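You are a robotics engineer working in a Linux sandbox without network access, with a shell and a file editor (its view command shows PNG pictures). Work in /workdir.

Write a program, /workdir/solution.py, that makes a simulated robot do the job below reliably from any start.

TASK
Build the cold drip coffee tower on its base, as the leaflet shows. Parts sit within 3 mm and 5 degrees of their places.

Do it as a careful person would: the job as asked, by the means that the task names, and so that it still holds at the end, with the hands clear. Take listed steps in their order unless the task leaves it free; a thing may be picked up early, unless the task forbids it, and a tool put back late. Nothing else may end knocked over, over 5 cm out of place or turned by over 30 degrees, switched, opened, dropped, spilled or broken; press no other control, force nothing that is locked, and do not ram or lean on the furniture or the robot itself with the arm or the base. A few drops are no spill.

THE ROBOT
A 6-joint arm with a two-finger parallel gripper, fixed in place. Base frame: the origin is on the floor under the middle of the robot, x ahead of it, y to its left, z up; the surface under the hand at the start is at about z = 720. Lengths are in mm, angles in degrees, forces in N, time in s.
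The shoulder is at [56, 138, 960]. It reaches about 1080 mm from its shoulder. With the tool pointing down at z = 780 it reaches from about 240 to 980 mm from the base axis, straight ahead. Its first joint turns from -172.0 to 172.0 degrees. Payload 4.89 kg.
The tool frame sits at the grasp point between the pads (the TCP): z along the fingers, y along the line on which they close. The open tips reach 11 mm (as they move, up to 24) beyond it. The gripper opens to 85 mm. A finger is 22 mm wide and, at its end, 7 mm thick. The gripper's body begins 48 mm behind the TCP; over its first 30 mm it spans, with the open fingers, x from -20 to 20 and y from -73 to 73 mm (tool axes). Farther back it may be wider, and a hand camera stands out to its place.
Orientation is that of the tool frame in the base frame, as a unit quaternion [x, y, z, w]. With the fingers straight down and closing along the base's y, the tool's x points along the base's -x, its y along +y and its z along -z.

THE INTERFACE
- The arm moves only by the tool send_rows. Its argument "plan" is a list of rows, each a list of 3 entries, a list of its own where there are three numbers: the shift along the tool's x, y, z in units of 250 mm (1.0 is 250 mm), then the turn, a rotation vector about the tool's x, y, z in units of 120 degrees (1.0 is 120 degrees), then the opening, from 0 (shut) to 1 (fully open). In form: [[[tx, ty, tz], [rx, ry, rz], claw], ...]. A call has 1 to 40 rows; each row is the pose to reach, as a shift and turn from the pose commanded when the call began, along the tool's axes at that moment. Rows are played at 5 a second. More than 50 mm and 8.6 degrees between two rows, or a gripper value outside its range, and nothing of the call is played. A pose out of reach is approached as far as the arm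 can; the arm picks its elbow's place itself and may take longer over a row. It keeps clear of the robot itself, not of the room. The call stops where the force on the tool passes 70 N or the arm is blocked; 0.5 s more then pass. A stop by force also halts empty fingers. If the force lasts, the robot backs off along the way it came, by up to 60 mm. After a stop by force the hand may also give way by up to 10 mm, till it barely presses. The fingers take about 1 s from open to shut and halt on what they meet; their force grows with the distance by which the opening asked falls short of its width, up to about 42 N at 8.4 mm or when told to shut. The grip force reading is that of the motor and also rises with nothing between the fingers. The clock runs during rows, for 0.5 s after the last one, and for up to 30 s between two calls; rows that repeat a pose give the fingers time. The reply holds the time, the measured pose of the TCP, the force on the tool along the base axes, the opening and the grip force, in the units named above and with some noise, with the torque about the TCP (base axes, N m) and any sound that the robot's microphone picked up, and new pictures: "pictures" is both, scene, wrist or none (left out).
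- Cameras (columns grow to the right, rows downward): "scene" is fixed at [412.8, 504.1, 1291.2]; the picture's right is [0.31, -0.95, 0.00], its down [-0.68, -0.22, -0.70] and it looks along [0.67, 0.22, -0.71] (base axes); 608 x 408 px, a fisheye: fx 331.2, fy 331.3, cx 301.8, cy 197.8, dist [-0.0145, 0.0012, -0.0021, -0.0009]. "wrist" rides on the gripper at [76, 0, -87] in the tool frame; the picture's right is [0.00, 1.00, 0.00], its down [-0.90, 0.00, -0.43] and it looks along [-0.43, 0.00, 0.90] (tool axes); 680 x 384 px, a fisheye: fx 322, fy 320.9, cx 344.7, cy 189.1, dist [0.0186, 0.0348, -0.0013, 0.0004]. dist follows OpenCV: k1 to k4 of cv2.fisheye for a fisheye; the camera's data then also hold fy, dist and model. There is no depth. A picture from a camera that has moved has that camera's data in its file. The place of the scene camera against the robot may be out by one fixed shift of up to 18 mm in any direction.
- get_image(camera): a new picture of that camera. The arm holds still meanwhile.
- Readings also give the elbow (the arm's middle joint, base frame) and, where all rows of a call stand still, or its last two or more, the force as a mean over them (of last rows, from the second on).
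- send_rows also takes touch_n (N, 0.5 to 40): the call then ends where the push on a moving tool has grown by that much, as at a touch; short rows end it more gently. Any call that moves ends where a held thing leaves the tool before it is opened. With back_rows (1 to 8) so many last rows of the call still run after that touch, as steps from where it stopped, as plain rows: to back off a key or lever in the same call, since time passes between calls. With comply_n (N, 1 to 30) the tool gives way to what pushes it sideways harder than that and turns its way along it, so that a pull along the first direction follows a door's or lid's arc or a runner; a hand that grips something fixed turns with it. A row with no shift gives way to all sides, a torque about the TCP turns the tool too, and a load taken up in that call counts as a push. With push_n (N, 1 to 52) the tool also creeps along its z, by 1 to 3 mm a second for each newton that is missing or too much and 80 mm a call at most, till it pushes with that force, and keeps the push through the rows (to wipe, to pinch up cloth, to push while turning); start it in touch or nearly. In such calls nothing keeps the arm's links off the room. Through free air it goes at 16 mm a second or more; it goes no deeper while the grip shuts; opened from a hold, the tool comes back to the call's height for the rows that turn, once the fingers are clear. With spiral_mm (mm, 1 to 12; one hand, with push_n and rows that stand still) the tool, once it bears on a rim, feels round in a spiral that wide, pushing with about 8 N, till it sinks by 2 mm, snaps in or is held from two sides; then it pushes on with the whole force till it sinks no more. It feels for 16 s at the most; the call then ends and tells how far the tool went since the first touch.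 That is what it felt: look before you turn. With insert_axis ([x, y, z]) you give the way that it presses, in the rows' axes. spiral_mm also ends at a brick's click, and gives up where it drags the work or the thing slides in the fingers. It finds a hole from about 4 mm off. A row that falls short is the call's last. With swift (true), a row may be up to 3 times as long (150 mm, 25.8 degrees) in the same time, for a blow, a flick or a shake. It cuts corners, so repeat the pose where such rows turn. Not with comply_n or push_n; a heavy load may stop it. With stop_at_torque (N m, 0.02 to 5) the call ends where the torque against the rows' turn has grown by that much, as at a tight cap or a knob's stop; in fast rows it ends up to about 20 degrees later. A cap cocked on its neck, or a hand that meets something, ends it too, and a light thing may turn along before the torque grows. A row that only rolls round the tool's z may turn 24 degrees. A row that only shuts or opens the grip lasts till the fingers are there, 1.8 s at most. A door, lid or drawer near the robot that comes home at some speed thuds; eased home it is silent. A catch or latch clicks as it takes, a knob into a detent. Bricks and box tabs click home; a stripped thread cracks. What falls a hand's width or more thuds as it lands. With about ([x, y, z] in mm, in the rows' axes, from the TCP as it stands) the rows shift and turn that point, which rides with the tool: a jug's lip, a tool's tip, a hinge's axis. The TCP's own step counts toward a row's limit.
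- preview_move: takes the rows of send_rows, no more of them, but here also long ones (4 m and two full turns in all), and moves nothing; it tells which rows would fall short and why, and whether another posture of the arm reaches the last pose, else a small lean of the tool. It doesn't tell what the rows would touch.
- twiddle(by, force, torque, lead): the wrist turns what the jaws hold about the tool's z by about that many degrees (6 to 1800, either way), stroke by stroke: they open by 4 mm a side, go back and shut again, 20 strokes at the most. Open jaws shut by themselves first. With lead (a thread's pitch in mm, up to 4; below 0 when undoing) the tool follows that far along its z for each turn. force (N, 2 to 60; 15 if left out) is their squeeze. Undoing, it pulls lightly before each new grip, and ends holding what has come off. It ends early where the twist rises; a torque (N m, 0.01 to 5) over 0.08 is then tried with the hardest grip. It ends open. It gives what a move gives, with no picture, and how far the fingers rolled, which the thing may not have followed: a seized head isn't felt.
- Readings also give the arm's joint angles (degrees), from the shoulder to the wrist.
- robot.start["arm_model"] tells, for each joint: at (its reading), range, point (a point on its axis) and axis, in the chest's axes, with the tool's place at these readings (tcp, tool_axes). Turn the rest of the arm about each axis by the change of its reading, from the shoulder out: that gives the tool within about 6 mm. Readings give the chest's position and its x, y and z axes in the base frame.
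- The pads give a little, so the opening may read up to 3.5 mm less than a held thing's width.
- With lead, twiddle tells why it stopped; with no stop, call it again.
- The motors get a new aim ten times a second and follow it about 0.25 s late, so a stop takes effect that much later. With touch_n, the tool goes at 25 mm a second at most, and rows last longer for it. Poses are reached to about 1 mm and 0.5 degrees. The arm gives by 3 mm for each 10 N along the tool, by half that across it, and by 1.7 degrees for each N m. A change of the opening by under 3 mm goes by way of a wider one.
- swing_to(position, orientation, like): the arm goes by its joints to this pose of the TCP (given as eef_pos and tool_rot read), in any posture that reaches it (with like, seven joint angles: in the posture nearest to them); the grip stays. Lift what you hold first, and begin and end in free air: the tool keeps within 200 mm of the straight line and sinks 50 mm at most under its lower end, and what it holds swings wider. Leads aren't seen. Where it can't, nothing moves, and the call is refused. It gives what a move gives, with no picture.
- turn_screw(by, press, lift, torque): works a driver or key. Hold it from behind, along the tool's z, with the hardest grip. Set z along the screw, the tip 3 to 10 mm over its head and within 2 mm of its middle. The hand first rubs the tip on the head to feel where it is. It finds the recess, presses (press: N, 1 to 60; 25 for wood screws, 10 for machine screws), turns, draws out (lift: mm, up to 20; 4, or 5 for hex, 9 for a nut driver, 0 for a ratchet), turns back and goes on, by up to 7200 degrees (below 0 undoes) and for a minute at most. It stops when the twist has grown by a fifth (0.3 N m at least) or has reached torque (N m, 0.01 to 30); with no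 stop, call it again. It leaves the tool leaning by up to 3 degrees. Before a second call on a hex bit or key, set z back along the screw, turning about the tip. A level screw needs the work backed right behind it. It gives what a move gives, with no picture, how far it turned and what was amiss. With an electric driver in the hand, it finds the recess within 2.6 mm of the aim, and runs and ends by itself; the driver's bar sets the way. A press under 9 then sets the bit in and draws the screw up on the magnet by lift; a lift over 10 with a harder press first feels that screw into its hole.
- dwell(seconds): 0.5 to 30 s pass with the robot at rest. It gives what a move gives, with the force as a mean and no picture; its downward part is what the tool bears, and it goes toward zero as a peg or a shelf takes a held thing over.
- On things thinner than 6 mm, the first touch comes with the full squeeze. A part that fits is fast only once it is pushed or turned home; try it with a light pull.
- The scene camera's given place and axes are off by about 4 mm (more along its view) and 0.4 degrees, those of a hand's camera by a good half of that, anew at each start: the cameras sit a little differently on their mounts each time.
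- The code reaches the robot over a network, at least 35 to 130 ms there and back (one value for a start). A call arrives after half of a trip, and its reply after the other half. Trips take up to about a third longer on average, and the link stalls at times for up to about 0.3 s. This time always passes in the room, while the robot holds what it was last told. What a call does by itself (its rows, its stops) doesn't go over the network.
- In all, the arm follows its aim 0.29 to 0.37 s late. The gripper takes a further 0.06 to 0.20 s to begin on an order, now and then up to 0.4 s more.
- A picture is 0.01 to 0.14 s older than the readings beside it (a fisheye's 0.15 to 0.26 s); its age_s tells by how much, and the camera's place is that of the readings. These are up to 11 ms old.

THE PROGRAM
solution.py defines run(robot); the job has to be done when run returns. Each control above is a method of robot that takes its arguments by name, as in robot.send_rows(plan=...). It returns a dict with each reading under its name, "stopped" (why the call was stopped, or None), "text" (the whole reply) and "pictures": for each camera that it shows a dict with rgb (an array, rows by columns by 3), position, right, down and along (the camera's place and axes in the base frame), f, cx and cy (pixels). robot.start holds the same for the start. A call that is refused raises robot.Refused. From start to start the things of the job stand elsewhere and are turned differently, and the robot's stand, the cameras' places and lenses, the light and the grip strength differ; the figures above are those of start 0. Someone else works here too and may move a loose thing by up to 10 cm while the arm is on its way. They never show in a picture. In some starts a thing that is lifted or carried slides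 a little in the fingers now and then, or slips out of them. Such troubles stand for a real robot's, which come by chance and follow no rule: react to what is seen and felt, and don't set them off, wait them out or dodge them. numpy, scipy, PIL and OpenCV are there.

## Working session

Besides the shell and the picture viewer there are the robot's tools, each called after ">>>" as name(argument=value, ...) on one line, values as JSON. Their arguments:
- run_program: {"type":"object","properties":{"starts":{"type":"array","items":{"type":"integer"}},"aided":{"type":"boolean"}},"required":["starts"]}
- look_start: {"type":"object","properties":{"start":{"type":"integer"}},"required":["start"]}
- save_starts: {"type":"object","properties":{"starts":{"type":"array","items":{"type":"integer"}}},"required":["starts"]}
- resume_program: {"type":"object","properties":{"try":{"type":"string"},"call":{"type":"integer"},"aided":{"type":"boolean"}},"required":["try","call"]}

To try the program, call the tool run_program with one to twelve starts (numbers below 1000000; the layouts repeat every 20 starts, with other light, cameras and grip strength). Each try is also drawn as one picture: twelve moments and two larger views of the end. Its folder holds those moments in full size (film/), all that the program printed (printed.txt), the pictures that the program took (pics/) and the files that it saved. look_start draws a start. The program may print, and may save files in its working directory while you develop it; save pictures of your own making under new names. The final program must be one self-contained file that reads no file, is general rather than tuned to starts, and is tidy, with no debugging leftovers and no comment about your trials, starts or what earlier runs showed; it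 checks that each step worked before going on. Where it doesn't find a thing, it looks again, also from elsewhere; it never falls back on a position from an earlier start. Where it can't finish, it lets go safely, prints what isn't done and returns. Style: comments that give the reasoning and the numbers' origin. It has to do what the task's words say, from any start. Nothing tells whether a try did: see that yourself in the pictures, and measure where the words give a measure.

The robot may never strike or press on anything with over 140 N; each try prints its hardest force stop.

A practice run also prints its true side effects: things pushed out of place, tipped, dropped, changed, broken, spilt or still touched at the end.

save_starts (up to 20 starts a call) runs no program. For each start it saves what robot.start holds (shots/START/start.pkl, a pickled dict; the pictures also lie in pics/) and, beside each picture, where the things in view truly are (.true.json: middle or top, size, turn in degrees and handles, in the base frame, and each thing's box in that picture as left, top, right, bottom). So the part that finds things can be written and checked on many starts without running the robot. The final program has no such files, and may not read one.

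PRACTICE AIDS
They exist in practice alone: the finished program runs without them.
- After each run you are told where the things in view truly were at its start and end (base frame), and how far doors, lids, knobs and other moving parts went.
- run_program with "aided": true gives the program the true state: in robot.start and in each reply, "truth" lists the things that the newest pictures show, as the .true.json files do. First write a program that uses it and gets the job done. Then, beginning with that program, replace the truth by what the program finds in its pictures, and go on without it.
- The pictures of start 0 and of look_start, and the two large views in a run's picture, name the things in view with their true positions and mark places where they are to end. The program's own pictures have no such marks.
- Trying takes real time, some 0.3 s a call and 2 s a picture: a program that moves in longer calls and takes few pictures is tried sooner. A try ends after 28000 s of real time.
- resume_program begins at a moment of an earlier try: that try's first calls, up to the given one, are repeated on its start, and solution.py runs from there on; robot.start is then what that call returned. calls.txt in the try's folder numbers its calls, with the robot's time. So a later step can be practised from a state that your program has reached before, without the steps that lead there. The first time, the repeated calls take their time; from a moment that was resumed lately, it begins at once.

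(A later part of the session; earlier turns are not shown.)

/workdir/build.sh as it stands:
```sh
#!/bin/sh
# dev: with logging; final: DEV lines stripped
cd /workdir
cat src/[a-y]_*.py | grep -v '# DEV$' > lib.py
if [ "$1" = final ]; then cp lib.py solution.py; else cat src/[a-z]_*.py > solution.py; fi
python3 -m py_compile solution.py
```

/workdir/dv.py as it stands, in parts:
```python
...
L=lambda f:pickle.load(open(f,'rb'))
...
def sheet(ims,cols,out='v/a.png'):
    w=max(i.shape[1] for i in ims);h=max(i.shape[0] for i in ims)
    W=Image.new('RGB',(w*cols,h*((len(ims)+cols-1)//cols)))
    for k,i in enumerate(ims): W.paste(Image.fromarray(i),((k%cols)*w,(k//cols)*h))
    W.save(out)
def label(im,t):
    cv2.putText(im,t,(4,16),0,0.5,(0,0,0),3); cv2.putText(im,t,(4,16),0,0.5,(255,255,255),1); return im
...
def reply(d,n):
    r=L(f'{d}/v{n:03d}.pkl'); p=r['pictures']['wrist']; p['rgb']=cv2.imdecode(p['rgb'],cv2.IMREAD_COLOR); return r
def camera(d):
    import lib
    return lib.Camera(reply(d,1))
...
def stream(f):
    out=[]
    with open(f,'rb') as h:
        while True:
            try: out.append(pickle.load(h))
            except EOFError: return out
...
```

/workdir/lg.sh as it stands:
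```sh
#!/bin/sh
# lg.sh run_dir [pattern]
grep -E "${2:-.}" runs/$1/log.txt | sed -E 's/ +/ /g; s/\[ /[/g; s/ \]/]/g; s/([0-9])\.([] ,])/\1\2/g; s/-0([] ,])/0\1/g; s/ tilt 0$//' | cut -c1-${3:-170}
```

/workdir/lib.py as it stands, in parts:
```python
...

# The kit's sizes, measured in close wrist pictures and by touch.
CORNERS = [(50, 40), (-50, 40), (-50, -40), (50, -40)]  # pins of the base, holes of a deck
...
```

```bash
cd /workdir && ./lg.sh 012_start57 . 200 | awk '/STEP 13/{f=1} f' | head -150
```

```text
[505 v85] STEP 13 deck t 772.40
[505 v85] take deck [904.6 319.8 732] yaw,pitch [134.2 -8] open 55 room 3.15
[508 v86] spot deck 0.86 [904.6 319.6 732] ERR [-0.4 -0.4 0]
[510 v87] fit deck 1 0.84 moved [0.3 -0.2 0] [0 0 0] ERR [-0.1 -0.6 0]
[510 v87] fit deck 2 0.88 moved [-0.1 0.1 0] [0 0 0] ERR [-0.2 -0.5 0]
[513 v87] grip 38.70 40.10 miss [0.9 0.2 0.2] F [1.7, -1.4, -0.3]
[514 v87] put 23.58 [-45.4 -8]
[521 v88] hold 0.80 [0.5 0.1 0.3 -0.1 -0.3 -1] w 38.70 ERR [-0.2 0.5 0.2]
[521 v88] fit dark post 1 0.72 moved [0.3 -0.4 0] [-0.1 -0.1 0] ERR [0 0.5 0.5]
[521 v88] fit dark post 1 0.50 moved [-0.1 0.1 0] [0 -0.1 0] ERR [0.1 -0.2 0.5]
[521 v88] fit dark post 1 0.61 moved [0.2 -0.1 0] [0 0 0] ERR [0.8 -0.4 0.5]
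[521 v88] fit dark post 1 0.66 moved [-0.1 0 0] [0 0.1 0] ERR [-0.3 0 0.5]
[524 v89] hold 0.79 [-0.1 0 0 0 0 0.1] w 38.70 ERR [0.4 0.5 0.6]
[526 v89] down 3 [0 0] short 0.05 at [0.4 0.4] F [-0.6, -0.1, 0.0] True
[533 v90] fit deck 1 0.75 moved [0.1 0.5 0] [0 0 -0.1] ERR [-0.3 0.3 0]
[533 v90] STEP 14 reservoir t 822.20
[533 v90] take reservoir [555.3 140.7 720] yaw,pitch [0 0] open 78 room 36.53
[539 v91] spot reservoir 0.71 [555.3 140.5 720] ERR [0.3 -0.5 0]
[541 v92] fit reservoir 1 0.73 moved [0.1 0 0] [0 0 0] ERR [0.4 -0.5 0]
[541 v92] fit reservoir 2 0.73 moved [-0.1 0 0] [0 0 0] ERR [0.4 -0.5 0]
[544 v92] grip 61.40 40.30 miss [0.4 -1 0.2] F [0.4, 0.3, 0.7]
[545 v92] put 36.75 [15 0]
[548 v93] hold 0.52 [0.1 0 -0.1 0 0.1 0] w 61.40 ERR [0.3 -0.4 0.3]
[548 v93] fit deck 1 0.78 moved [0.2 -0.1 0] [0 0 -0.1] ERR [-0.1 0.2 0]
[551 v94] hold 0.60 [-0.1 0 -0.1 -0.1 0 0] w 61.40 ERR [0.4 0.3 0.5]
[553 v94] down 3 [0 0] short 0.96 at [0.7 0.8] F [0.5, -0.7, -0.8] True
[557 v95] fit reservoir 1 0.64 moved [0.7 0.7 0] [0 0 0] ERR [0.6 -0.1 -1]
[557 v95] STEP 15 valve t 860.10
[557 v95] take valve [506.1 499.2 731.4] yaw,pitch [16.5 0] open 25.40 room 11.19
[563 v96] spot valve 0.53 [505.5 501.4 731.4] 
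[568 v97] fit valve 1 0.64 moved [0.4 -2 0] [0 0 1.6] 
[568 v97] fit valve 2 0.67 moved [0.1 -0.2 0] [0 0 0.2] 
[571 v97] grip 9.40 41.40 miss [1.6 0.9 0.5] F [-1.1, 0.5, -0.7]
[580 v97] SETBACK valve the arm did not get there (out of reach)
[585 v97] down 3 [0 0] short 0.00 at [0.3 -0.6] F [-0.3, 0.2, 0.5] True
[591 v97] take valve [506 499.2 731.4] yaw,pitch [16.4 0] open 25.40 room 11.25
[594 v98] spot valve 0.63 [506.7 498.6 731.4] 
[599 v99] fit valve 1 0.65 moved [-0.4 0.3 0] [0 0 -0.1] 
[599 v99] fit valve 2 0.68 moved [0.1 0 0] [0 0 0] 
[602 v99] grip 9.40 42.00 miss [-0.1 0 -0.1] F [0.6, 0.1, -0.4]
[607 v99] down 3 [0 0] short -0.20 at [0.5 0.5] F [0.4, -0.4, 1.0] True
[610 v99] take valve [480.7 210.3 731.4] yaw,pitch [61.4 45] open 30.50 room 23.60
[613 v100] spot valve 0.56 [481.5 211.1 731.4] 
[618 v101] fit valve 1 0.62 moved [-0.1 0 0] [0 0 0.1] 
[618 v101] fit valve 2 0.62 moved [0 0 0] [0 0 -0.1] 
[621 v101] grip 14.90 40.80 miss [-0.3 1.6 1.2] F [0.3, -0.3, -0.7]
[625 v101] put 39.90 [30 -48.3]
[627 v101] STOP stopped in row 15: the held thing left the tool; the commanded pose is now the measured one
[627 v101] SETBACK valve it slipped out of the fingers
[636 v103] spot valve 0.52 [613.6 398.9 731.4] 
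[636 v103] take valve [613.6 398.9 731.4] yaw,pitch [-42.1 0] open 85 room 6.98
[639 v104] spot valve 0.56 [612.8 399.5 731.4] 
[644 v105] fit valve 1 0.57 moved [0.1 0 0] [0 0 -0.3] 
[644 v105] fit valve 2 0.59 moved [-0.1 0 0] [0 0 0.2] 
[647 v105] grip 73.30 41.60 miss [-0.4 0.6 0.2] F [-0.2, 0.5, 0.2]
[656 v105] down 3 [0 0] short 0.40 at [1.1 0] F [0.2, -0.1, -0.9] True
[659 v105] take valve [523.2 270.2 731.4] yaw,pitch [47.9 -45] open 30.50 room 10.83
[662 v106] spot valve 0.65 [525.3 270.5 731.4] 
[664 v107] fit valve 1 0.73 moved [0.6 0.9 0] [0 0 -0.1] 
[664 v107] fit valve 2 0.72 moved [-0.3 -0.3 0] [0 0 0.1] 
[667 v107] grip 14.50 41.80 miss [0.1 0.4 -0.6] F [-0.1, -0.3, 0.8]
[668 v107] put 50.12 [120 48.3]
[671 v108] hold 0.56 [0 -0.1 0 -0.1 -0.3 0] w 14.50 
[671 v108] fit valve socket 1 0.44 moved [-0.5 -0.1 0] [0 0 0] 
[677 v109] hold 0.59 [0 0 0 -0.1 0 0] w 14.50 
[682 v109] down 3 [0 0] short 17.76 at [0.6 -0.5] F [0.0, 0.3, 0.3] True
[683 v109] down 8 [0 0] short 0.16 at [1.4 -0.9] F [-0.1, -0.3, 1.0] True
[690 v110] fit valve 1 0.61 moved [0.8 -1.1 0] [0.1 0.2 0] 
[690 v110] take valve [661 524.7 728] yaw,pitch [30 0.1] open 30.50 room 37.30
[693 v111] fit valve 1 0.57 moved [-0.2 -0.1 0] [-0.1 0.3 0] 
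[698 v112] fit valve 1 0.64 moved [0.2 0.6 0] [0.1 0.1 0] 
[698 v112] fit valve 2 0.66 moved [-0.4 -0.2 0] [0 0.2 0] 
[701 v112] grip 14.90 41.90 miss [0 0.6 0] F [0.9, 0.5, -0.1]
[702 v112] put 40.72 [15 0]
[705 v113] hold 0.59 [-0.4 0.1 0 0.2 -0.3 0] w 14.90 
[705 v113] fit reservoir 1 0.76 moved [-0.3 0.4 0] [0 0 0] ERR [0.2 0.3 -1]
[708 v114] hold 0.55 [0 0 0 0 0.1 0] w 14.90 
[710 v114] down 3 [0 0] short 21.08 at [0.3 -0.5] F [1.3, -1.4, 0.6] True
[711 v114] down 8 [0 0] short 20.88 at [0.5 -0.5] F [1.4, -0.2, 2.2] True
[714 v114] down 3 [-0.4 0.4] short 25.38 at [0 -0.1] F [1.1, -1.2, 0.9] True
[715 v114] down 8 [-0.4 0.4] short 21.18 at [0.6 0.3] F [2.0, -1.3, 2.5] True
[718 v114] down 3 [-0.8 0] short 21.68 at [-0.4 -0.8] F [1.1, -0.8, 0.8] True
[719 v114] down 8 [-0.8 0] short 20.88 at [0.3 0.4] F [1.3, -1.5, 1.0] True
[721 v114] put 40.64 [15 0.1]
[724 v115] hold 0.57 [0 0 0 -0.4 0 0] w 14.90 
[724 v115] follow reservoir k-0.03 m0.06 [-3.1 1 0 0 0 0] kept [-0.6 -0.4 0 0 0 0]
[724 v115] fit reservoir 1 0.06 moved [-3.1 1 0] [0 0 0] ERR [20.1 -13.7 -3]
[724 v115] UNSEEN SEAT
[730 v116] hold 0.58 [0 -0.1 0 0 -0.3 0] w 14.90 
[732 v116] down 3 [0 0] short 21.02 at [1.4 0.2] F [-0.9, 0.3, 0.5] True
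[733 v116] down 8 [0 0] short 20.82 at [1.5 0.2] F [0.9, 1.5, 1.3] True
[736 v116] down 3 [-0.4 0] short 20.92 at [-0.4 0.1] F [1.3, 0.4, 1.0] True
[737 v116] down 8 [-0.4 0] short 20.62 at [0 -0.4] F [1.2, 1.1, 3.2] True
[740 v116] down 3 [-0.4 0.8] short 21.12 at [-0.9 0.7] F [0.8, 0.6, 0.9] True
[741 v116] down 8 [-0.4 0.8] short 20.72 at [-0.1 -0.1] F [0.3, 1.0, 1.8] True
[744 v116] down 3 [-0.4 1.2] short 21.02 at [-0.7 1.3] F [1.4, 0.7, 0.5] True
[745 v116] down 8 [-0.4 1.2] short 20.72 at [-0.6 1.2] F [0.7, 0.3, 1.5] True
[748 v116] down 3 [-1.6 -0.8] short 21.22 at [-1.6 -0.1] F [0.3, 0.0, 1.0] True
[749 v116] down 8 [-1.6 -0.8] short 20.82 at [-1 -1.2] F [0.4, 0.7, 0.9] True
[752 v116] down 3 [0.8 -1.6] short 21.12 at [1 -1.8] F [0.8, 1.7, 1.2] True
[753 v116] down 8 [0.8 -1.6] short 20.82 at [1.2 -2] F [-0.2, 0.8, 1.0] True
[755 v116] put 40.65 [15 0.4]
[761 v117] hold 0.56 [0 0 0 -0.3 0.4 0] w 14.90 
[761 v117] fit reservoir 1 0.59 moved [-0.5 -1 0] [0 0 0] ERR [0.7 -0.7 -1]
[764 v118] hold 0.57 [-0.1 0.1 0 0.4 -0.3 0] w 14.90 
[767 v118] down 3 [0 0] short 23.88 at [0.5 0.3] F [0.9, 1.3, 1.1] True
[768 v118] down 8 [0 0] short 23.68 at [0.5 0.1] F [0.4, 1.5, 1.2] True
[771 v118] down 3 [-0.8 0] short 24.38 at [0.2 -0.7] F [-0.1, 0.9, 0.1] True
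[772 v118] down 8 [-0.8 0] short 23.88 at [-1.1 -0.3] F [1.0, 0.8, 1.7] True
[775 v118] down 3 [0 1.2] short 24.48 at [0.2 1.5] F [0.8, -0.3, 0.5] True
[776 v118] down 8 [0 1.2] short 23.68 at [-0.1 1.6] F [1.1, 0.9, 1.4] True
[779 v118] down 3 [0.4 -1.2] short 24.28 at [0.4 -0.9] F [0.6, 2.0, 0.5] True
[780 v118] down 8 [0.4 -1.2] short 23.78 at [1.1 -1.5] F [0.8, 1.7, 2.1] True
[783 v118] down 3 [-0.4 -0.8] short 24.18 at [-0.7 -0.6] F [0.9, 1.4, 0.5] True
[784 v118] down 8 [-0.4 -0.8] short 23.88 at [-0.1 -1.5] F [1.1, 1.3, 1.4] True
[787 v118] down 3 [1.2 0.4] short 24.48 at [1 0.2] F [0.4, -0.5, 1.0] True
[788 v118] down 8 [1.2 0.4] short 23.58 at [1.2 -0.1] F [0.6, 0.9, 1.0] True
[791 v118] down 3 [-1.2 0.8] short 23.98 at [-1.3 0.9] F [0.2, 1.0, -0.2] True
[792 v118] down 8 [-1.2 0.8] short 23.58 at [-1.8 0.6] F [1.0, 0.9, 0.5] True
[795 v118] down 3 [1.6 1.6] short 23.98 at [2.4 0.8] F [0.9, 0.6, 1.0] True
[796 v118] down 8 [1.6 1.6] short 23.68 at [1.6 1.4] F [0.1, 1.7, 1.3] True
[799 v118] down 3 [-0.4 0.4] short 23.98 at [-0.5 -0.1] F [0.3, 1.0, 1.1] True
[800 v118] down 8 [-0.4 0.4] short 23.48 at [-0.1 -0.4] F [0.8, 0.8, 1.1] True
[805 v118] SETBACK valve it does not go in
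[809 v118] down 3 [0 0] short 1.58 at [0.4 0.1] F [0.6, 1.0, -0.5] True
[810 v118] down 8 [0 0] short 1.58 at [0.7 0.6] F [1.2, 0.3, 1.7] True
[813 v118] take valve [660.6 524.9 728] yaw,pitch [30 0.6] open 30.50 room 37.26
[816 v119] fit valve 1 0.56 moved [-0.3 0 0] [-0.1 0.2 0] 
[818 v120] fit valve 1 0.63 moved [0.3 0.3 0] [0 0 0] 
[818 v120] fit valve 2 0.64 moved [-0.2 0 0] [0.1 0.1 0] 
[821 v120] grip 15.00 41.80 miss [-0.5 -0.2 0.2] F [0.7, 0.3, -0.2]
[822 v120] put 40.91 [15 0]
[825 v121] hold 0.55 [0.1 -0.1 0.1 0 0.2 0] w 15.00 
[825 v121] fit reservoir 1 0.60 moved [0.3 -0.7 0] [0 0 0] ERR [1 -0.4 -1]
[828 v122] hold 0.57 [-0.1 0 0.1 0.4 -0.5 0] w 15.00 
[830 v122] down 3 [0 0] short 24.02 at [-0.2 0.1] F [1.1, -0.1, 0.3] True
[831 v122] down 8 [0 0] short 23.92 at [-0.2 -0.8] F [1.6, 1.0, 1.8] True
[837 v122] down 3 [0 0.4] short 23.92 at [0.5 0.3] F [1.1, 0.3, 0.3] True
[838 v122] down 8 [0 0.4] short 23.62 at [0.6 0.1] F [1.5, 1.0, 1.6] True
[841 v122] down 3 [-0.8 0.8] short 24.12 at [-1.1 0.9] F [1.5, 0.8, 0.7] True
[842 v122] down 8 [-0.8 0.8] short 23.52 at [-0.4 0.3] F [0.3, 2.3, 1.0] True
[844 v122] put 40.89 [15 0.3]
[847 v123] hold 0.56 [-0.1 0.2 0 -0.4 0.1 0] w 15.00 
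[847 v123] follow reservoir k0.07 m0.11 [-4.2 -3.6 0 0 0 0] kept [-0.2 0.5 0 0 0 0]
[847 v123] fit reservoir 1 0.07 moved [-0.2 0.5 0] [0 0 0] ERR [0.8 0.1 -1]
[847 v123] UNSEEN SEAT
[850 v124] hold 0.55 [0 -0.1 0.1 0.3 -0.3 0] w 15.00 
[852 v124] down 3 [0 0] short 24.17 at [-0.5 -0.2] F [0.3, 0.4, 1.0] True
[853 v124] down 8 [0 0] short 23.67 at [-0.7 -0.2] F [0.6, 0.5, 2.3] True
[856 v124] down 3 [0.4 0] short 24.47 at [-0.3 0.8] F [0.7, 0.5, 0.2] True
```

View /workdir/runs/012_start57/film.png

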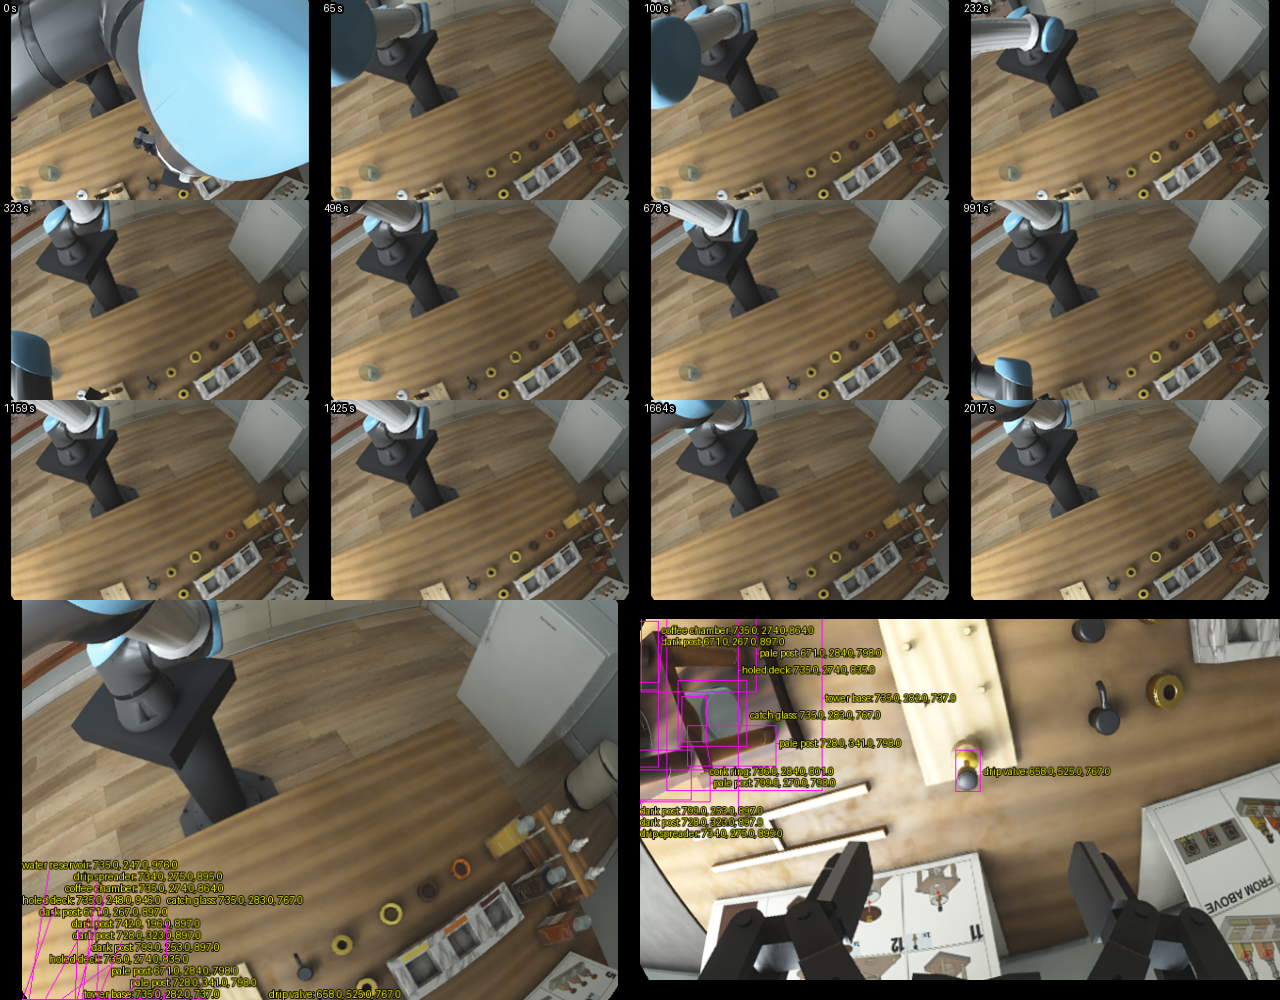

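```bash
cd /workdir && ./build.sh && cat > t16.py <<'E'
from dv import *
import lib
d=sys.argv[1]; cam=camera(d); ims=[]
for n in map(int,sys.argv[2:]):
    r=reply(d,n); im=r['pictures']['wrist']['rgb'].copy(); ims.append(label(im,str(n)))
sheet(ims,2)
E
python3 t16.py runs/012_start57 108 109 113 114 115 118
```

```text
(no output)
```

View /workdir/v/a.png

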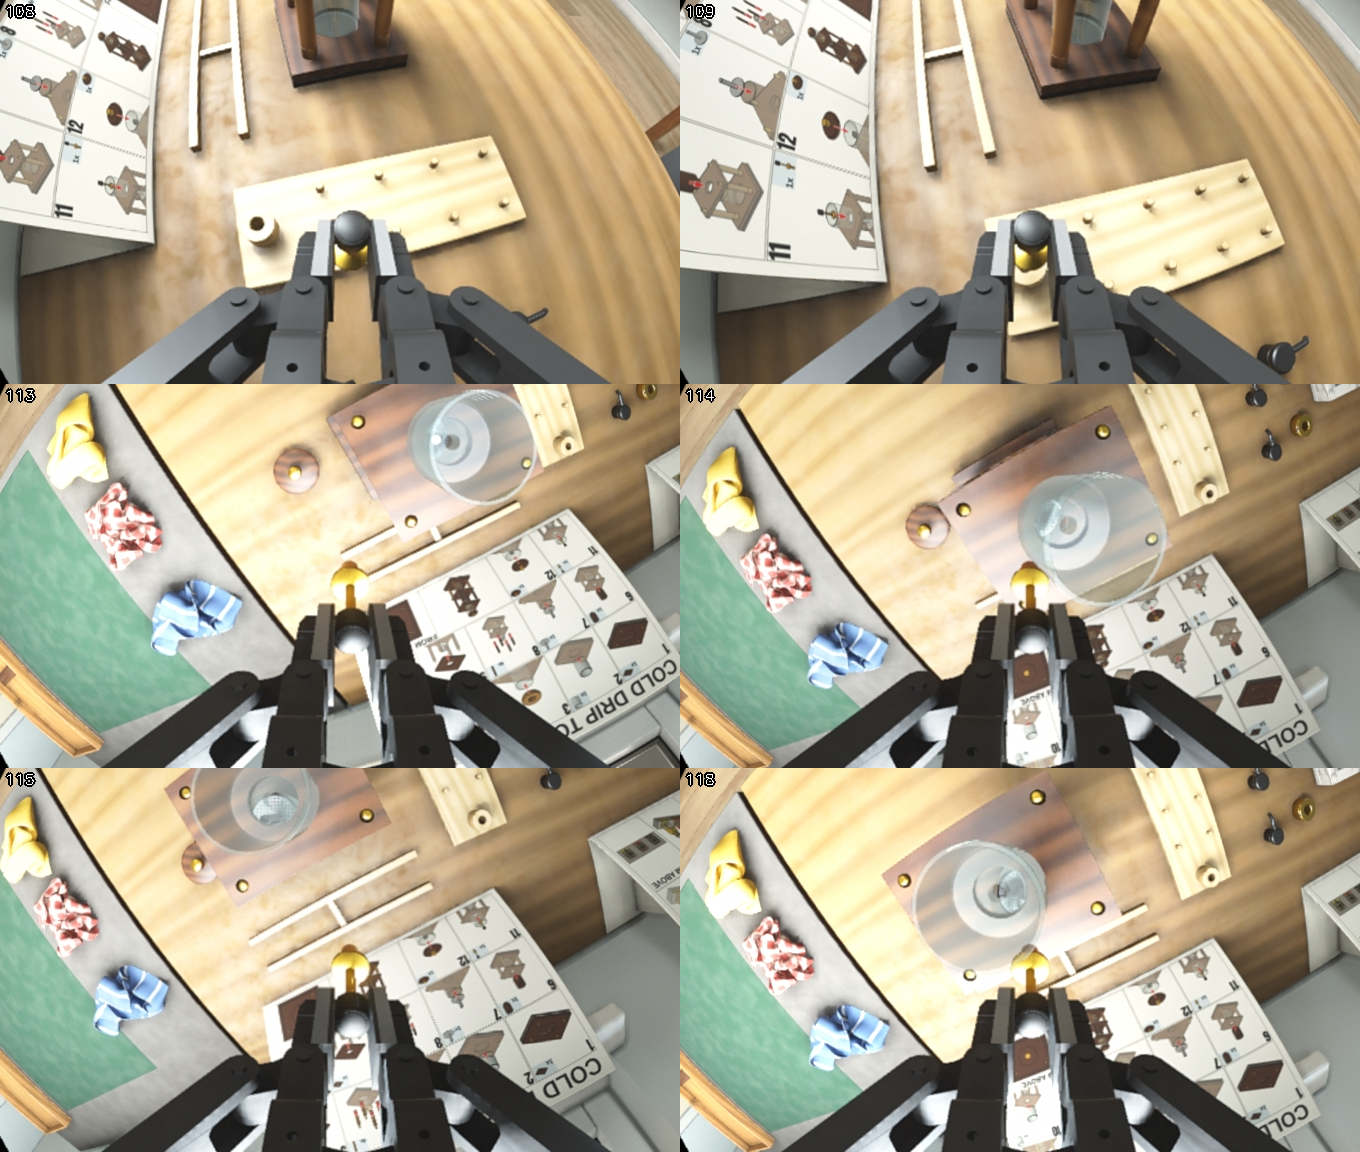

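```bash
cd /workdir && ./lg.sh 012_start51 . 200 | awk '/STEP 15/{f=1} f' | head -40; ./lg.sh 012_start51 'found|SETB|STOP|SOUND|UNSEEN'; echo; ./lg.sh 012_start53 . 200 | head -50; echo;  ./lg.sh 012_start50 . 330 | head -30; python3 - <<'E'
from dv import *
M=stream('runs/012_start57/moves.pkl')
for k,r in M:
    if 885<r['t']<925: print(round(r['t'],1),len(k['plan']),r['eef_pos'],r['joint angles'],r['stopped'],[l for l in r['text'].split('\n') if 'short' in l or 'reach' in l])
E
```

```text
[416 v96] STEP 15 valve t 713.20
[416 v96] take valve [540.3 674.4 731.4] yaw,pitch [31.4 0] open 30.50 room 28.95
[419 v97] SETBACK valve it is not where it was
[425 v99] spot valve 0.33 [539.8 675.1 731.4] 
[425 v99] take valve [539.8 675.1 731.4] yaw,pitch [31.5 0] open 30.50 room 28.86
[428 v100] SETBACK valve it is not where it was
[434 v102] spot valve 0.31 [540.3 675.9 731.4] 
[434 v102] take valve [540.3 675.9 731.4] yaw,pitch [31.2 0] open 30.50 room 29.63
[437 v103] SETBACK valve it is not where it was
[443 v105] spot valve 0.32 [539.5 675.1 731.4] 
[443 v105] take valve [539.5 675.1 731.4] yaw,pitch [31.6 0] open 30.50 room 28.70
[446 v106] SETBACK valve it is not where it was
[452 v108] spot valve 0.31 [538.4 675.1 731.4] 
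[452 v108] take valve [538.4 675.1 731.4] yaw,pitch [30.8 0] open 30.50 room 27.43
[455 v109] SETBACK valve it is not where it was
[461 v111] spot valve 0.34 [539.4 675.1 731.4] 
[461 v111] take valve [539.4 675.1 731.4] yaw,pitch [31.4 0] open 30.50 room 28.53
[464 v112] SETBACK valve it is not where it was
[464 v112] Traceback (most recent call last):
 File "solution.py", line 1441, in run
 try: real_run(spy)
 ~~~~~~~~^^^^^
 File "solution.py", line 1355, in run
 Builder(robot).build()
 ~~~~~~~~~~~~~~~~~~~~^^
 File "solution.py", line 1343, in build
 self.fit(VALVE, Seat([reservoir], (0, 0, 17 - 25), 25))
 ~~~~~~~~^^^^^^^^^^^^^^^^^^^^^^^^^^^^^^^^^^^^^^^^^^^^^^^
 File "solution.py", line 1418, in dev_fit
 return real_fit(self, shape, seat)
 File "solution.py", line 1325, in fit
 self.bring(part, Seat([self.socket], (0, 0, 33 - 25), 20))
 ~~~~~~~~~~^^^^^^^^^^^^^^^^^^^^^^^^^^^^^^^^^^^^^^^^^^^^^^^^
 File "solution.py", line 1319, in bring
 raise Setback(f'the {part.shape.name} could not be fitted')
<run_path>.Setback: the valve could not be fitted
[464 v112] END cpu 155.53
[53 v16] found drip spreader 0.82 [490 410.5] ERR [0 -0.5 -0.4]
[53 v16] found cork ring 0.74 [477 278.8] ERR [0 -0.2 0.4]
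[53 v16] found lid 0.70 [839.5 313.7] 
[53 v16] found catch glass 0.69 [693.5 118.1] ERR [-0.5 0.1 0]
[53 v16] found reservoir 0.68 [539.4 136.4] ERR [-0.6 -0.6 0]
[53 v16] found coffee chamber 0.53 [375.2 386.8] ERR [-0.8 -0.2 0]
[53 v16] found valve 0.37 [540.3 674.4] 
[419 v97] SETBACK valve it is not where it was
[428 v100] SETBACK valve it is not where it was
[437 v103] SETBACK valve it is not where it was
[446 v106] SETBACK valve it is not where it was
[455 v109] SETBACK valve it is not where it was
[464 v112] SETBACK valve it is not where it was

[30 v7] kit [58.1 58.9 79.5 76.9]
[30 v7] leaflet [-10 5 0 0 0 0] 0.76
[67 v13] table -0.30
[67 v13] calib [-0.5 -1.9 -2.8 -0.2 -0.2 0.1]
[67 v13] kit [61.2 63.8 85.2 83.4]
[67 v13] leaflet [-10 5 0 0 0 0] 0.75
[79 v16] follow rack k0.32 m0.43 [3.1 4.9 0 0 0 -0.2] kept [-1.8 -0.3 0 0 0 0.1]
[79 v16] fit rack 3 0.43 moved [3.1 4.9 0] [0 0 -0.2] 
[79 v16] posts [-4.2 -2.7 -2.4 -1.4 -0.6 -0.1 1.7 1.9]
[79 v16] found cork ring 0.79 [556.1 24.8] ERR [-1.9 -4.2 0.4]
[79 v16] found reservoir 0.67 [730.8 203.9] ERR [-2.2 -4.1 0]
[79 v16] found lid 0.66 [607.6 115.1] 
[79 v16] found drip spreader 0.64 [422.3 133.3] ERR [-1.7 -3.7 -0.4]
[79 v16] found catch glass 0.63 [480.6 71.9] ERR [-2.4 -4.1 0]
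[79 v16] found coffee chamber 0.49 [374.1 216.1] ERR [-0.9 -3.9 0]
[79 v16] found valve 0.34 [418.7 541.6] 
[79 v16] pump 0.57 [-141.9 109.3]
[79 v16] pump 0.40 [-119.6 26.2]
[79 v16] pump 0.35 [-98.2 -56.5]
[87 v18] follow base k0.23 m0.38 [4.7 2.6 0 0 0 -0.3] kept [0.8 -0.2 0 0 0 0.1]
[87 v18] fit base 2 0.38 moved [4.7 2.6 0] [0 0 -0.3] ERR [3.5 -2.1 0.5]
[87 v18] STEP 0 catch glass t 188.80
[87 v18] take catch glass [480.6 71.9 720] yaw,pitch [-15 0] open 72.60 room 53.14
[93 v19] spot catch glass 0.64 [478.6 72.9 720] ERR [-4.4 -3.1 0]
[95 v20] fit catch glass 1 0.67 moved [-0.1 0 0] [0 0 0] ERR [-4.5 -3.1 0]
[95 v20] fit catch glass 2 0.67 moved [0 0 0] [0 0 0] ERR [-4.5 -3.1 0]
[98 v20] grip 56.70 26.80 miss [-0.1 -0.2 0.8] F [-0.6, -0.3, 0.1]
[100 v20] put 68.17 [15 0]
[103 v21] hold 0.29 [0 -0.1 0.1 0.4 0.2 0] w 56.70 ERR [-3 -1.7 -0.3] tilt 1
[103 v21] fit base 1 0.73 moved [-0.4 -0.3 0] [0 0 0.1] ERR [-1.7 -5 0.5]
[106 v22] hold 0.26 [0 -0.3 0.1 0.3 -0.3 0] w 56.70 ERR [-2.7 -0.8 -0.4]
[108 v22] down 3 [0 0] short 7.10 at [-0.1 0.2] F [0.1, 0.3, -0.7] True
[109 v22] down 8 [0 0] short 6.90 at [-0.6 0.1] F [-0.9, -1.3, 0.2] True
[112 v22] down 3 [0.8 0] short 6.80 at [0.5 0.3] F [0.5, 0.4, 1.3] True
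[113 v22] down 8 [0.8 0] short 6.80 at [0.5 0.3] F [0.1, 0.1, 0.3] True
[116 v22] down 3 [0 -1.2] short 6.70 at [0.9 -1.6] F [-0.3, -0.1, 0.3] True
[117 v22] down 8 [0 -1.2] short 6.60 at [0.3 -1.1] F [-1.1, 0.7, 1.0] True
[119 v22] put 68.66 [15 0]
[123 v23] hold 0.31 [0.1 -0.3 0 0.1 -0.4 0] w 56.70 ERR [-3.1 -0.5 0.5]
[123 v23] fit base 1 0.72 moved [-0.2 0.3 0] [0 0 0] ERR [-1.9 -4.7 0.5]
[126 v24] follow catch glass k0.25 m0.29 [5 -0.2 -2.2 0.2 -3.6 0] kept [0.1 0 0.1 -0.2 0 0]
[126 v24] hold 0.25 [0.1 0 0.1 -0.2 0 0] w 56.70 ERR [-3.4 -1.1 0.2]
[128 v24] down 3 [0 0] short 6.66 at [0.7 0.4] F [0.2, -0.2, 0.0] True
[129 v24] down 8 [0 0] short 6.66 at [0.8 0.5] F [0.3, -0.3, 1.0] True
[132 v24] down 3 [-0.4 -0.4] short 6.76 at [0.6 0] F [-0.5, -1.0, -0.2] True
[133 v24] down 8 [-0.4 -0.4] short 6.56 at [-0.2 -0.1] F [-0.7, -0.2, 1.1] True
[136 v24] down 3 [0 -1.2] short 6.56 at [0.7 -1] F [-0.5, -0.6, 0.9] True
[137 v24] down 8 [0 -1.2] short 6.76 at [0.1 -0.8] F [-0.2, 0.8, 0.3] True
[140 v24] down 3 [-1.2 0.8] short 6.36 at [-1.2 1] F [-0.2, 0.0, -1.1] True
[141 v24] down 8 [-1.2 0.8] short -0.14 at [-1.6 1.8] F [-1.9, 2.0, 0.1] True

[33 v7] kit [58.2 65.9 83.1 80.2]
[33 v7] leaflet [-74 12.5 0 0 0 0] 0.77
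[73 v13] table -0.40
[73 v13] calib [-1.3 1.8 -1.1 0.1 -0.3 0.1]
[73 v13] kit [63.2 69.6 88.1 88.1]
[73 v13] leaflet [-78 12.5 0 0 0 0] 0.76
[85 v16] fit rack 3 0.87 moved [0.4 -0.2 0] [0 0 0.1] 
[85 v16] posts [-12.4 -11 -9.7 -9.2 15.5 16.1 16.9 18]
[85 v16] found drip spreader 0.83 [395.2 456.8] ERR [0.2 -0.2 -0.4]
[85 v16] found cork ring 0.80 [584.5 41.2] ERR [0.5 0.2 0.4]
[85 v16] found catch glass 0.74 [600.2 251.1] ERR [0.2 0.1 0]
[85 v16] found reservoir 0.72 [448.2 102.5] ERR [0.2 -0.5 0]
[85 v16] found lid 0.71 [728.2 170.2] 
[85 v16] found coffee chamber 0.62 [282 293.7] ERR [0 -0.3 0]
[85 v16] found valve 0.31 [497.5 649.7] 
[85 v16] pump 0.61 [-104.8 -100.3]
[85 v16] pump 0.61 [-104.8 -15.6]
[85 v16] pump 0.57 [-104.8 68.9]
[90 v17] PREVIEW would fall short: row 33 (row 33: joint 6 at its end (1 is at the shoulder); short by 1.0 mm and 95.0 degrees; another posture of the arm reaches the last pose)
[91 v17] PREVIEW would fall short: row 34, 35 (row 34: joint 6 at its end (1 is at the shoulder); short by 1.0 mm and 95.0 degrees; another posture of the arm reaches the last pose)
[92 v17] PREVIEW would fall short: row 35, 36, 37 (row 35: joint 6 at its end (1 is at the shoulder); short by 1.0 mm and 95.0 degrees; another posture of the arm reaches the last pose)
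[93 v17] PREVIEW would fall short: row 36, 37, 38, 39 (row 36: joint 6 at its end (1 is at the shoulder); short by 1.0 mm and 95.0 degrees; another posture of the arm reaches the last pose)
[94 v17] PREVIEW would fall short: row 19, 20, 21 (row 19: joint 6 at its end (1 is at the shoulder); short by 2.0 mm and 94.0 degrees; another posture of the arm reaches the last pose)
[95 v17] PREVIEW would fall short: row 20, 21, 22, 23 (row 20: joint 6 at its end (1 is at the shoulder); short by 2.0 mm and 94.0 degrees; another posture of the arm reaches the last pose)
[96 v17] PREVIEW would fall short: row 21, 22, 23, 24 (row 21: joint 6 at its end (1 is at the shoulder); short by 3.0 mm and 95.0 degrees; another posture of the arm reaches the last pose)
[97 v17] PREVIEW would fall short: row 22, 23, 24, 25, 26, 27 (row 22: joint 6 at its end (1 is at the shoulder); short by 2.0 mm and 94.0 degrees; another posture of the arm reaches the last pose)
[97 v17] Traceback (most recent call last):
 File "solution.py", line 1441, in run
 try: real_run(spy)
 ~~~~~~~~^^^^^
885.7 1 [518.2, 500.6, 851.9] [36.2, 34.2, 0.0, 89.5, 123.7, 90.1, 19.7] None []
886.6 1 [518.2, 500.6, 851.9] [36.2, 34.2, 0.0, 89.5, 123.7, 90.1, 19.7] None []
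889.5 10 [484.4, 223.2, 791.8] [11.4, 19.6, 0.0, 127.0, 147.0, 89.9, -49.9] None []
890.4 1 [484.5, 223.4, 791.7] [11.4, 19.6, 0.0, 127.0, 147.0, 89.9, -49.9] None []
891.3 1 [484.6, 223.4, 791.7] [11.4, 19.6, 0.0, 127.0, 147.0, 89.9, -49.9] None []
892.3 1 [484.5, 223.4, 791.7] [11.4, 19.6, 0.0, 127.0, 147.0, 89.9, -49.9] None []
895.1 10 [518.4, 502.2, 797.1] [36.2, 38.9, 0.0, 91.0, 129.5, 89.8, 19.8] None []
896.1 1 [518.2, 502.5, 796.9] [36.2, 38.9, 0.0, 91.0, 129.5, 89.8, 19.8] None []
897.6 4 [518.1, 502.6, 766.1] [36.3, 41.6, 0.0, 92.0, 133.6, 90.0, 19.9] None []
899.8 7 [518.3, 502.2, 745.7] [36.2, 43.5, 0.0, 92.2, 135.9, 90.0, 19.8] stopped in row 7: the force on the tool changed by as much as was asked; the commanded pose now lies on the row's line, as far along as the tool got []
901.1 2 [518.3, 502.2, 745.7] [36.2, 43.5, 0.0, 92.2, 135.9, 90.0, 19.8] None []
903.1 6 [518.4, 502.7, 833.7] [36.3, 35.8, 0.0, 90.0, 125.9, 90.0, 19.9] None []
904.0 1 [518.5, 502.7, 833.8] [36.3, 35.8, 0.0, 90.0, 125.9, 90.0, 19.9] None []
904.9 1 [518.5, 502.7, 833.8] [36.3, 35.8, 0.0, 90.0, 125.9, 90.0, 19.9] None []
905.9 1 [518.5, 502.7, 833.7] [36.3, 35.8, 0.0, 90.0, 125.9, 90.0, 19.9] None []
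908.0 2 [518.5, 502.7, 833.7] [36.3, 35.8, 0.0, 90.0, 125.9, 90.0, 19.9] None []
909.2 1 [517.0, 502.2, 850.7] [36.3, 34.4, 0.0, 89.3, 123.5, 89.8, 19.9] None []
910.2 1 [517.1, 502.1, 850.6] [36.2, 34.5, 0.0, 89.2, 123.4, 89.8, 19.8] None []
913.6 4 [517.6, 501.0, 779.0] [36.2, 40.2, 0.0, 92.0, 132.4, 90.0, 19.8] None []
914.6 1 [517.5, 501.0, 778.9] [36.2, 40.2, 0.0, 92.1, 132.5, 90.0, 19.8] None []
915.5 1 [517.5, 501.0, 778.9] [36.2, 40.2, 0.0, 92.1, 132.5, 90.0, 19.8] None []
916.5 1 [517.5, 501.0, 778.9] [36.2, 40.2, 0.0, 92.1, 132.5, 90.0, 19.8] None []
917.4 1 [517.5, 501.0, 778.9] [36.2, 40.2, 0.0, 92.1, 132.5, 90.0, 19.8] None []
918.7 1 [516.2, 501.6, 777.8] [36.3, 40.4, 0.0, 91.8, 131.9, 89.8, 19.9] None []
921.2 9 [516.9, 501.9, 745.1] [36.2, 43.5, 0.0, 92.2, 135.4, 89.8, 19.9] None []
923.0 2 [516.9, 501.9, 745.0] [36.2, 43.5, 0.0, 92.1, 135.4, 89.8, 19.9] None []
```

```bash
cd /workdir && python3 - <<'E'
from dv import *
import lib
M=stream('runs/012_start57/moves.pkl')
for k,r in M:
    if 889<r['t']<891: print(k['plan'][-1]); print(r['text'])
M=stream('runs/012_start50/moves.pkl')
for k,r in M[-8:]: print(round(r['t'],1),len(k['plan']),r['eef_pos'],r['joint angles'],r['stopped'])
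st=L('shots/0/start.pkl'); print(st['arm_model'])
E
python3 t16.py runs/012_start51 97 98 99 100; cp v/a.png v/b.png; python3 t16.py runs/012_start53 8 9 10 11 12 13
```

```text
[[0.4385707416372138, -1.0345862476008791, 0.22699231014534552], [-0.0008415841952247145, -0.0005011721595927239, -0.3749723138844378], 0.0]
t: 889.5
eef_pos: [484.4, 223.2, 791.8]
tool_rot: [-0.51, 0.86, 0.0, 0.004]
contact_force: [-0.5, -0.4, 0.4]
torque: [0.03, 0.0, -0.01]
width: 9.4
grip_force: 42.3
joint angles: [11.4, 19.6, 0.0, 127.0, 147.0, 89.9, -49.9]
elbow: [200.0, 34.2, 1362.2]
joints allow a turn about the tool's z of: [220.0, -120.0]
chest position: [-0.0, -0.0, 960.1]
chest axes: [[1.0, 0.0, 0.0], [0.0, 1.0, 0.0], [0.0, 0.0, 1.0]]
[[0.0, 0.0, 0.0], [0.0, 0.0, 0.0], 0.0]
t: 890.4
eef_pos: [484.5, 223.4, 791.7]
tool_rot: [-0.51, 0.86, 0.0, 0.004]
contact_force: [0.2, 0.3, -0.2]
mean force: [-0.04, 0.15, -0.37]
torque: [-0.01, 0.01, -0.01]
width: 9.4
grip_force: 41.2
joint angles: [11.4, 19.6, 0.0, 127.0, 147.0, 89.9, -49.9]
elbow: [198.9, 36.2, 1361.8]
joints allow a turn about the tool's z of: [220.0, -120.0]
chest position: [-0.0, -0.0, 960.1]
chest axes: [[1.0, 0.0, 0.0], [0.0, 1.0, 0.0], [0.0, 0.0, 1.0]]
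141.9 1 [339.6, 531.4, 892.4] [49.4, 22.1, 0.0, 101.9, 124.1, 90.2, -99.5] None
146.6 19 [341.3, 531.0, 895.3] [49.2, 22.0, 0.0, 101.7, 123.7, 90.1, 0.0] None
147.5 1 [341.3, 531.0, 895.3] [49.2, 22.0, 0.0, 101.7, 123.7, 90.1, -0.1] None
152.1 19 [339.5, 529.7, 894.3] [49.3, 21.8, 0.0, 102.0, 123.9, 90.1, 99.9] None
153.0 1 [339.5, 529.7, 894.3] [49.3, 21.8, 0.0, 102.0, 123.9, 90.1, 99.9] None
182.9 27 [463.2, 310.4, 847.3] [22.3, 15.8, 0.0, 119.6, 135.4, 89.9, -84.9] None
184.2 3 [463.9, 304.5, 845.1] [21.6, 15.8, 0.0, 120.2, 135.9, 90.0, -90.2] None
185.1 1 [463.8, 304.5, 845.1] [21.6, 15.8, 0.0, 120.2, 135.9, 90.0, -90.1] None
{'at': [1.63, 2.19, 0.0, 107.84, 110.01, 89.86, 1.61], 'range': [[-170.0, 170.0], [-95.0, 112.0], [0.0, 0.0], [2.0, 164.0], [-66.0, 273.0], [-170.0, 170.0], [-175.0, 175.0]], 'point': [[60.0, 0.0, 0.0], [56.1, 137.9, 0.0], [56.1, 137.9, 0.0], [76.0, 7.5, 424.7], [444.1, 17.9, 290.4], [440.5, 144.9, 290.4], [540.4, 148.0, 190.4]], 'axis': [[0.0, 0.0, 1.0], [-0.0284, 0.9996, 0.0], [0.0, 0.0, 0.0], [-0.0284, 0.9996, 0.0], [0.0284, -0.9996, 0.0], [-0.9996, -0.0284, 0.0004], [-0.0005, 0.0025, -1.0]], 'slides': [False, False, False, False, False, False, False], 'tcp': [540.4, 148.3, 48.3], 'tool_axes': [[-1.0, -0.0003, 0.0005], [-0.0003, 1.0, 0.0025], [-0.0005, 0.0025, -1.0]]}
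```

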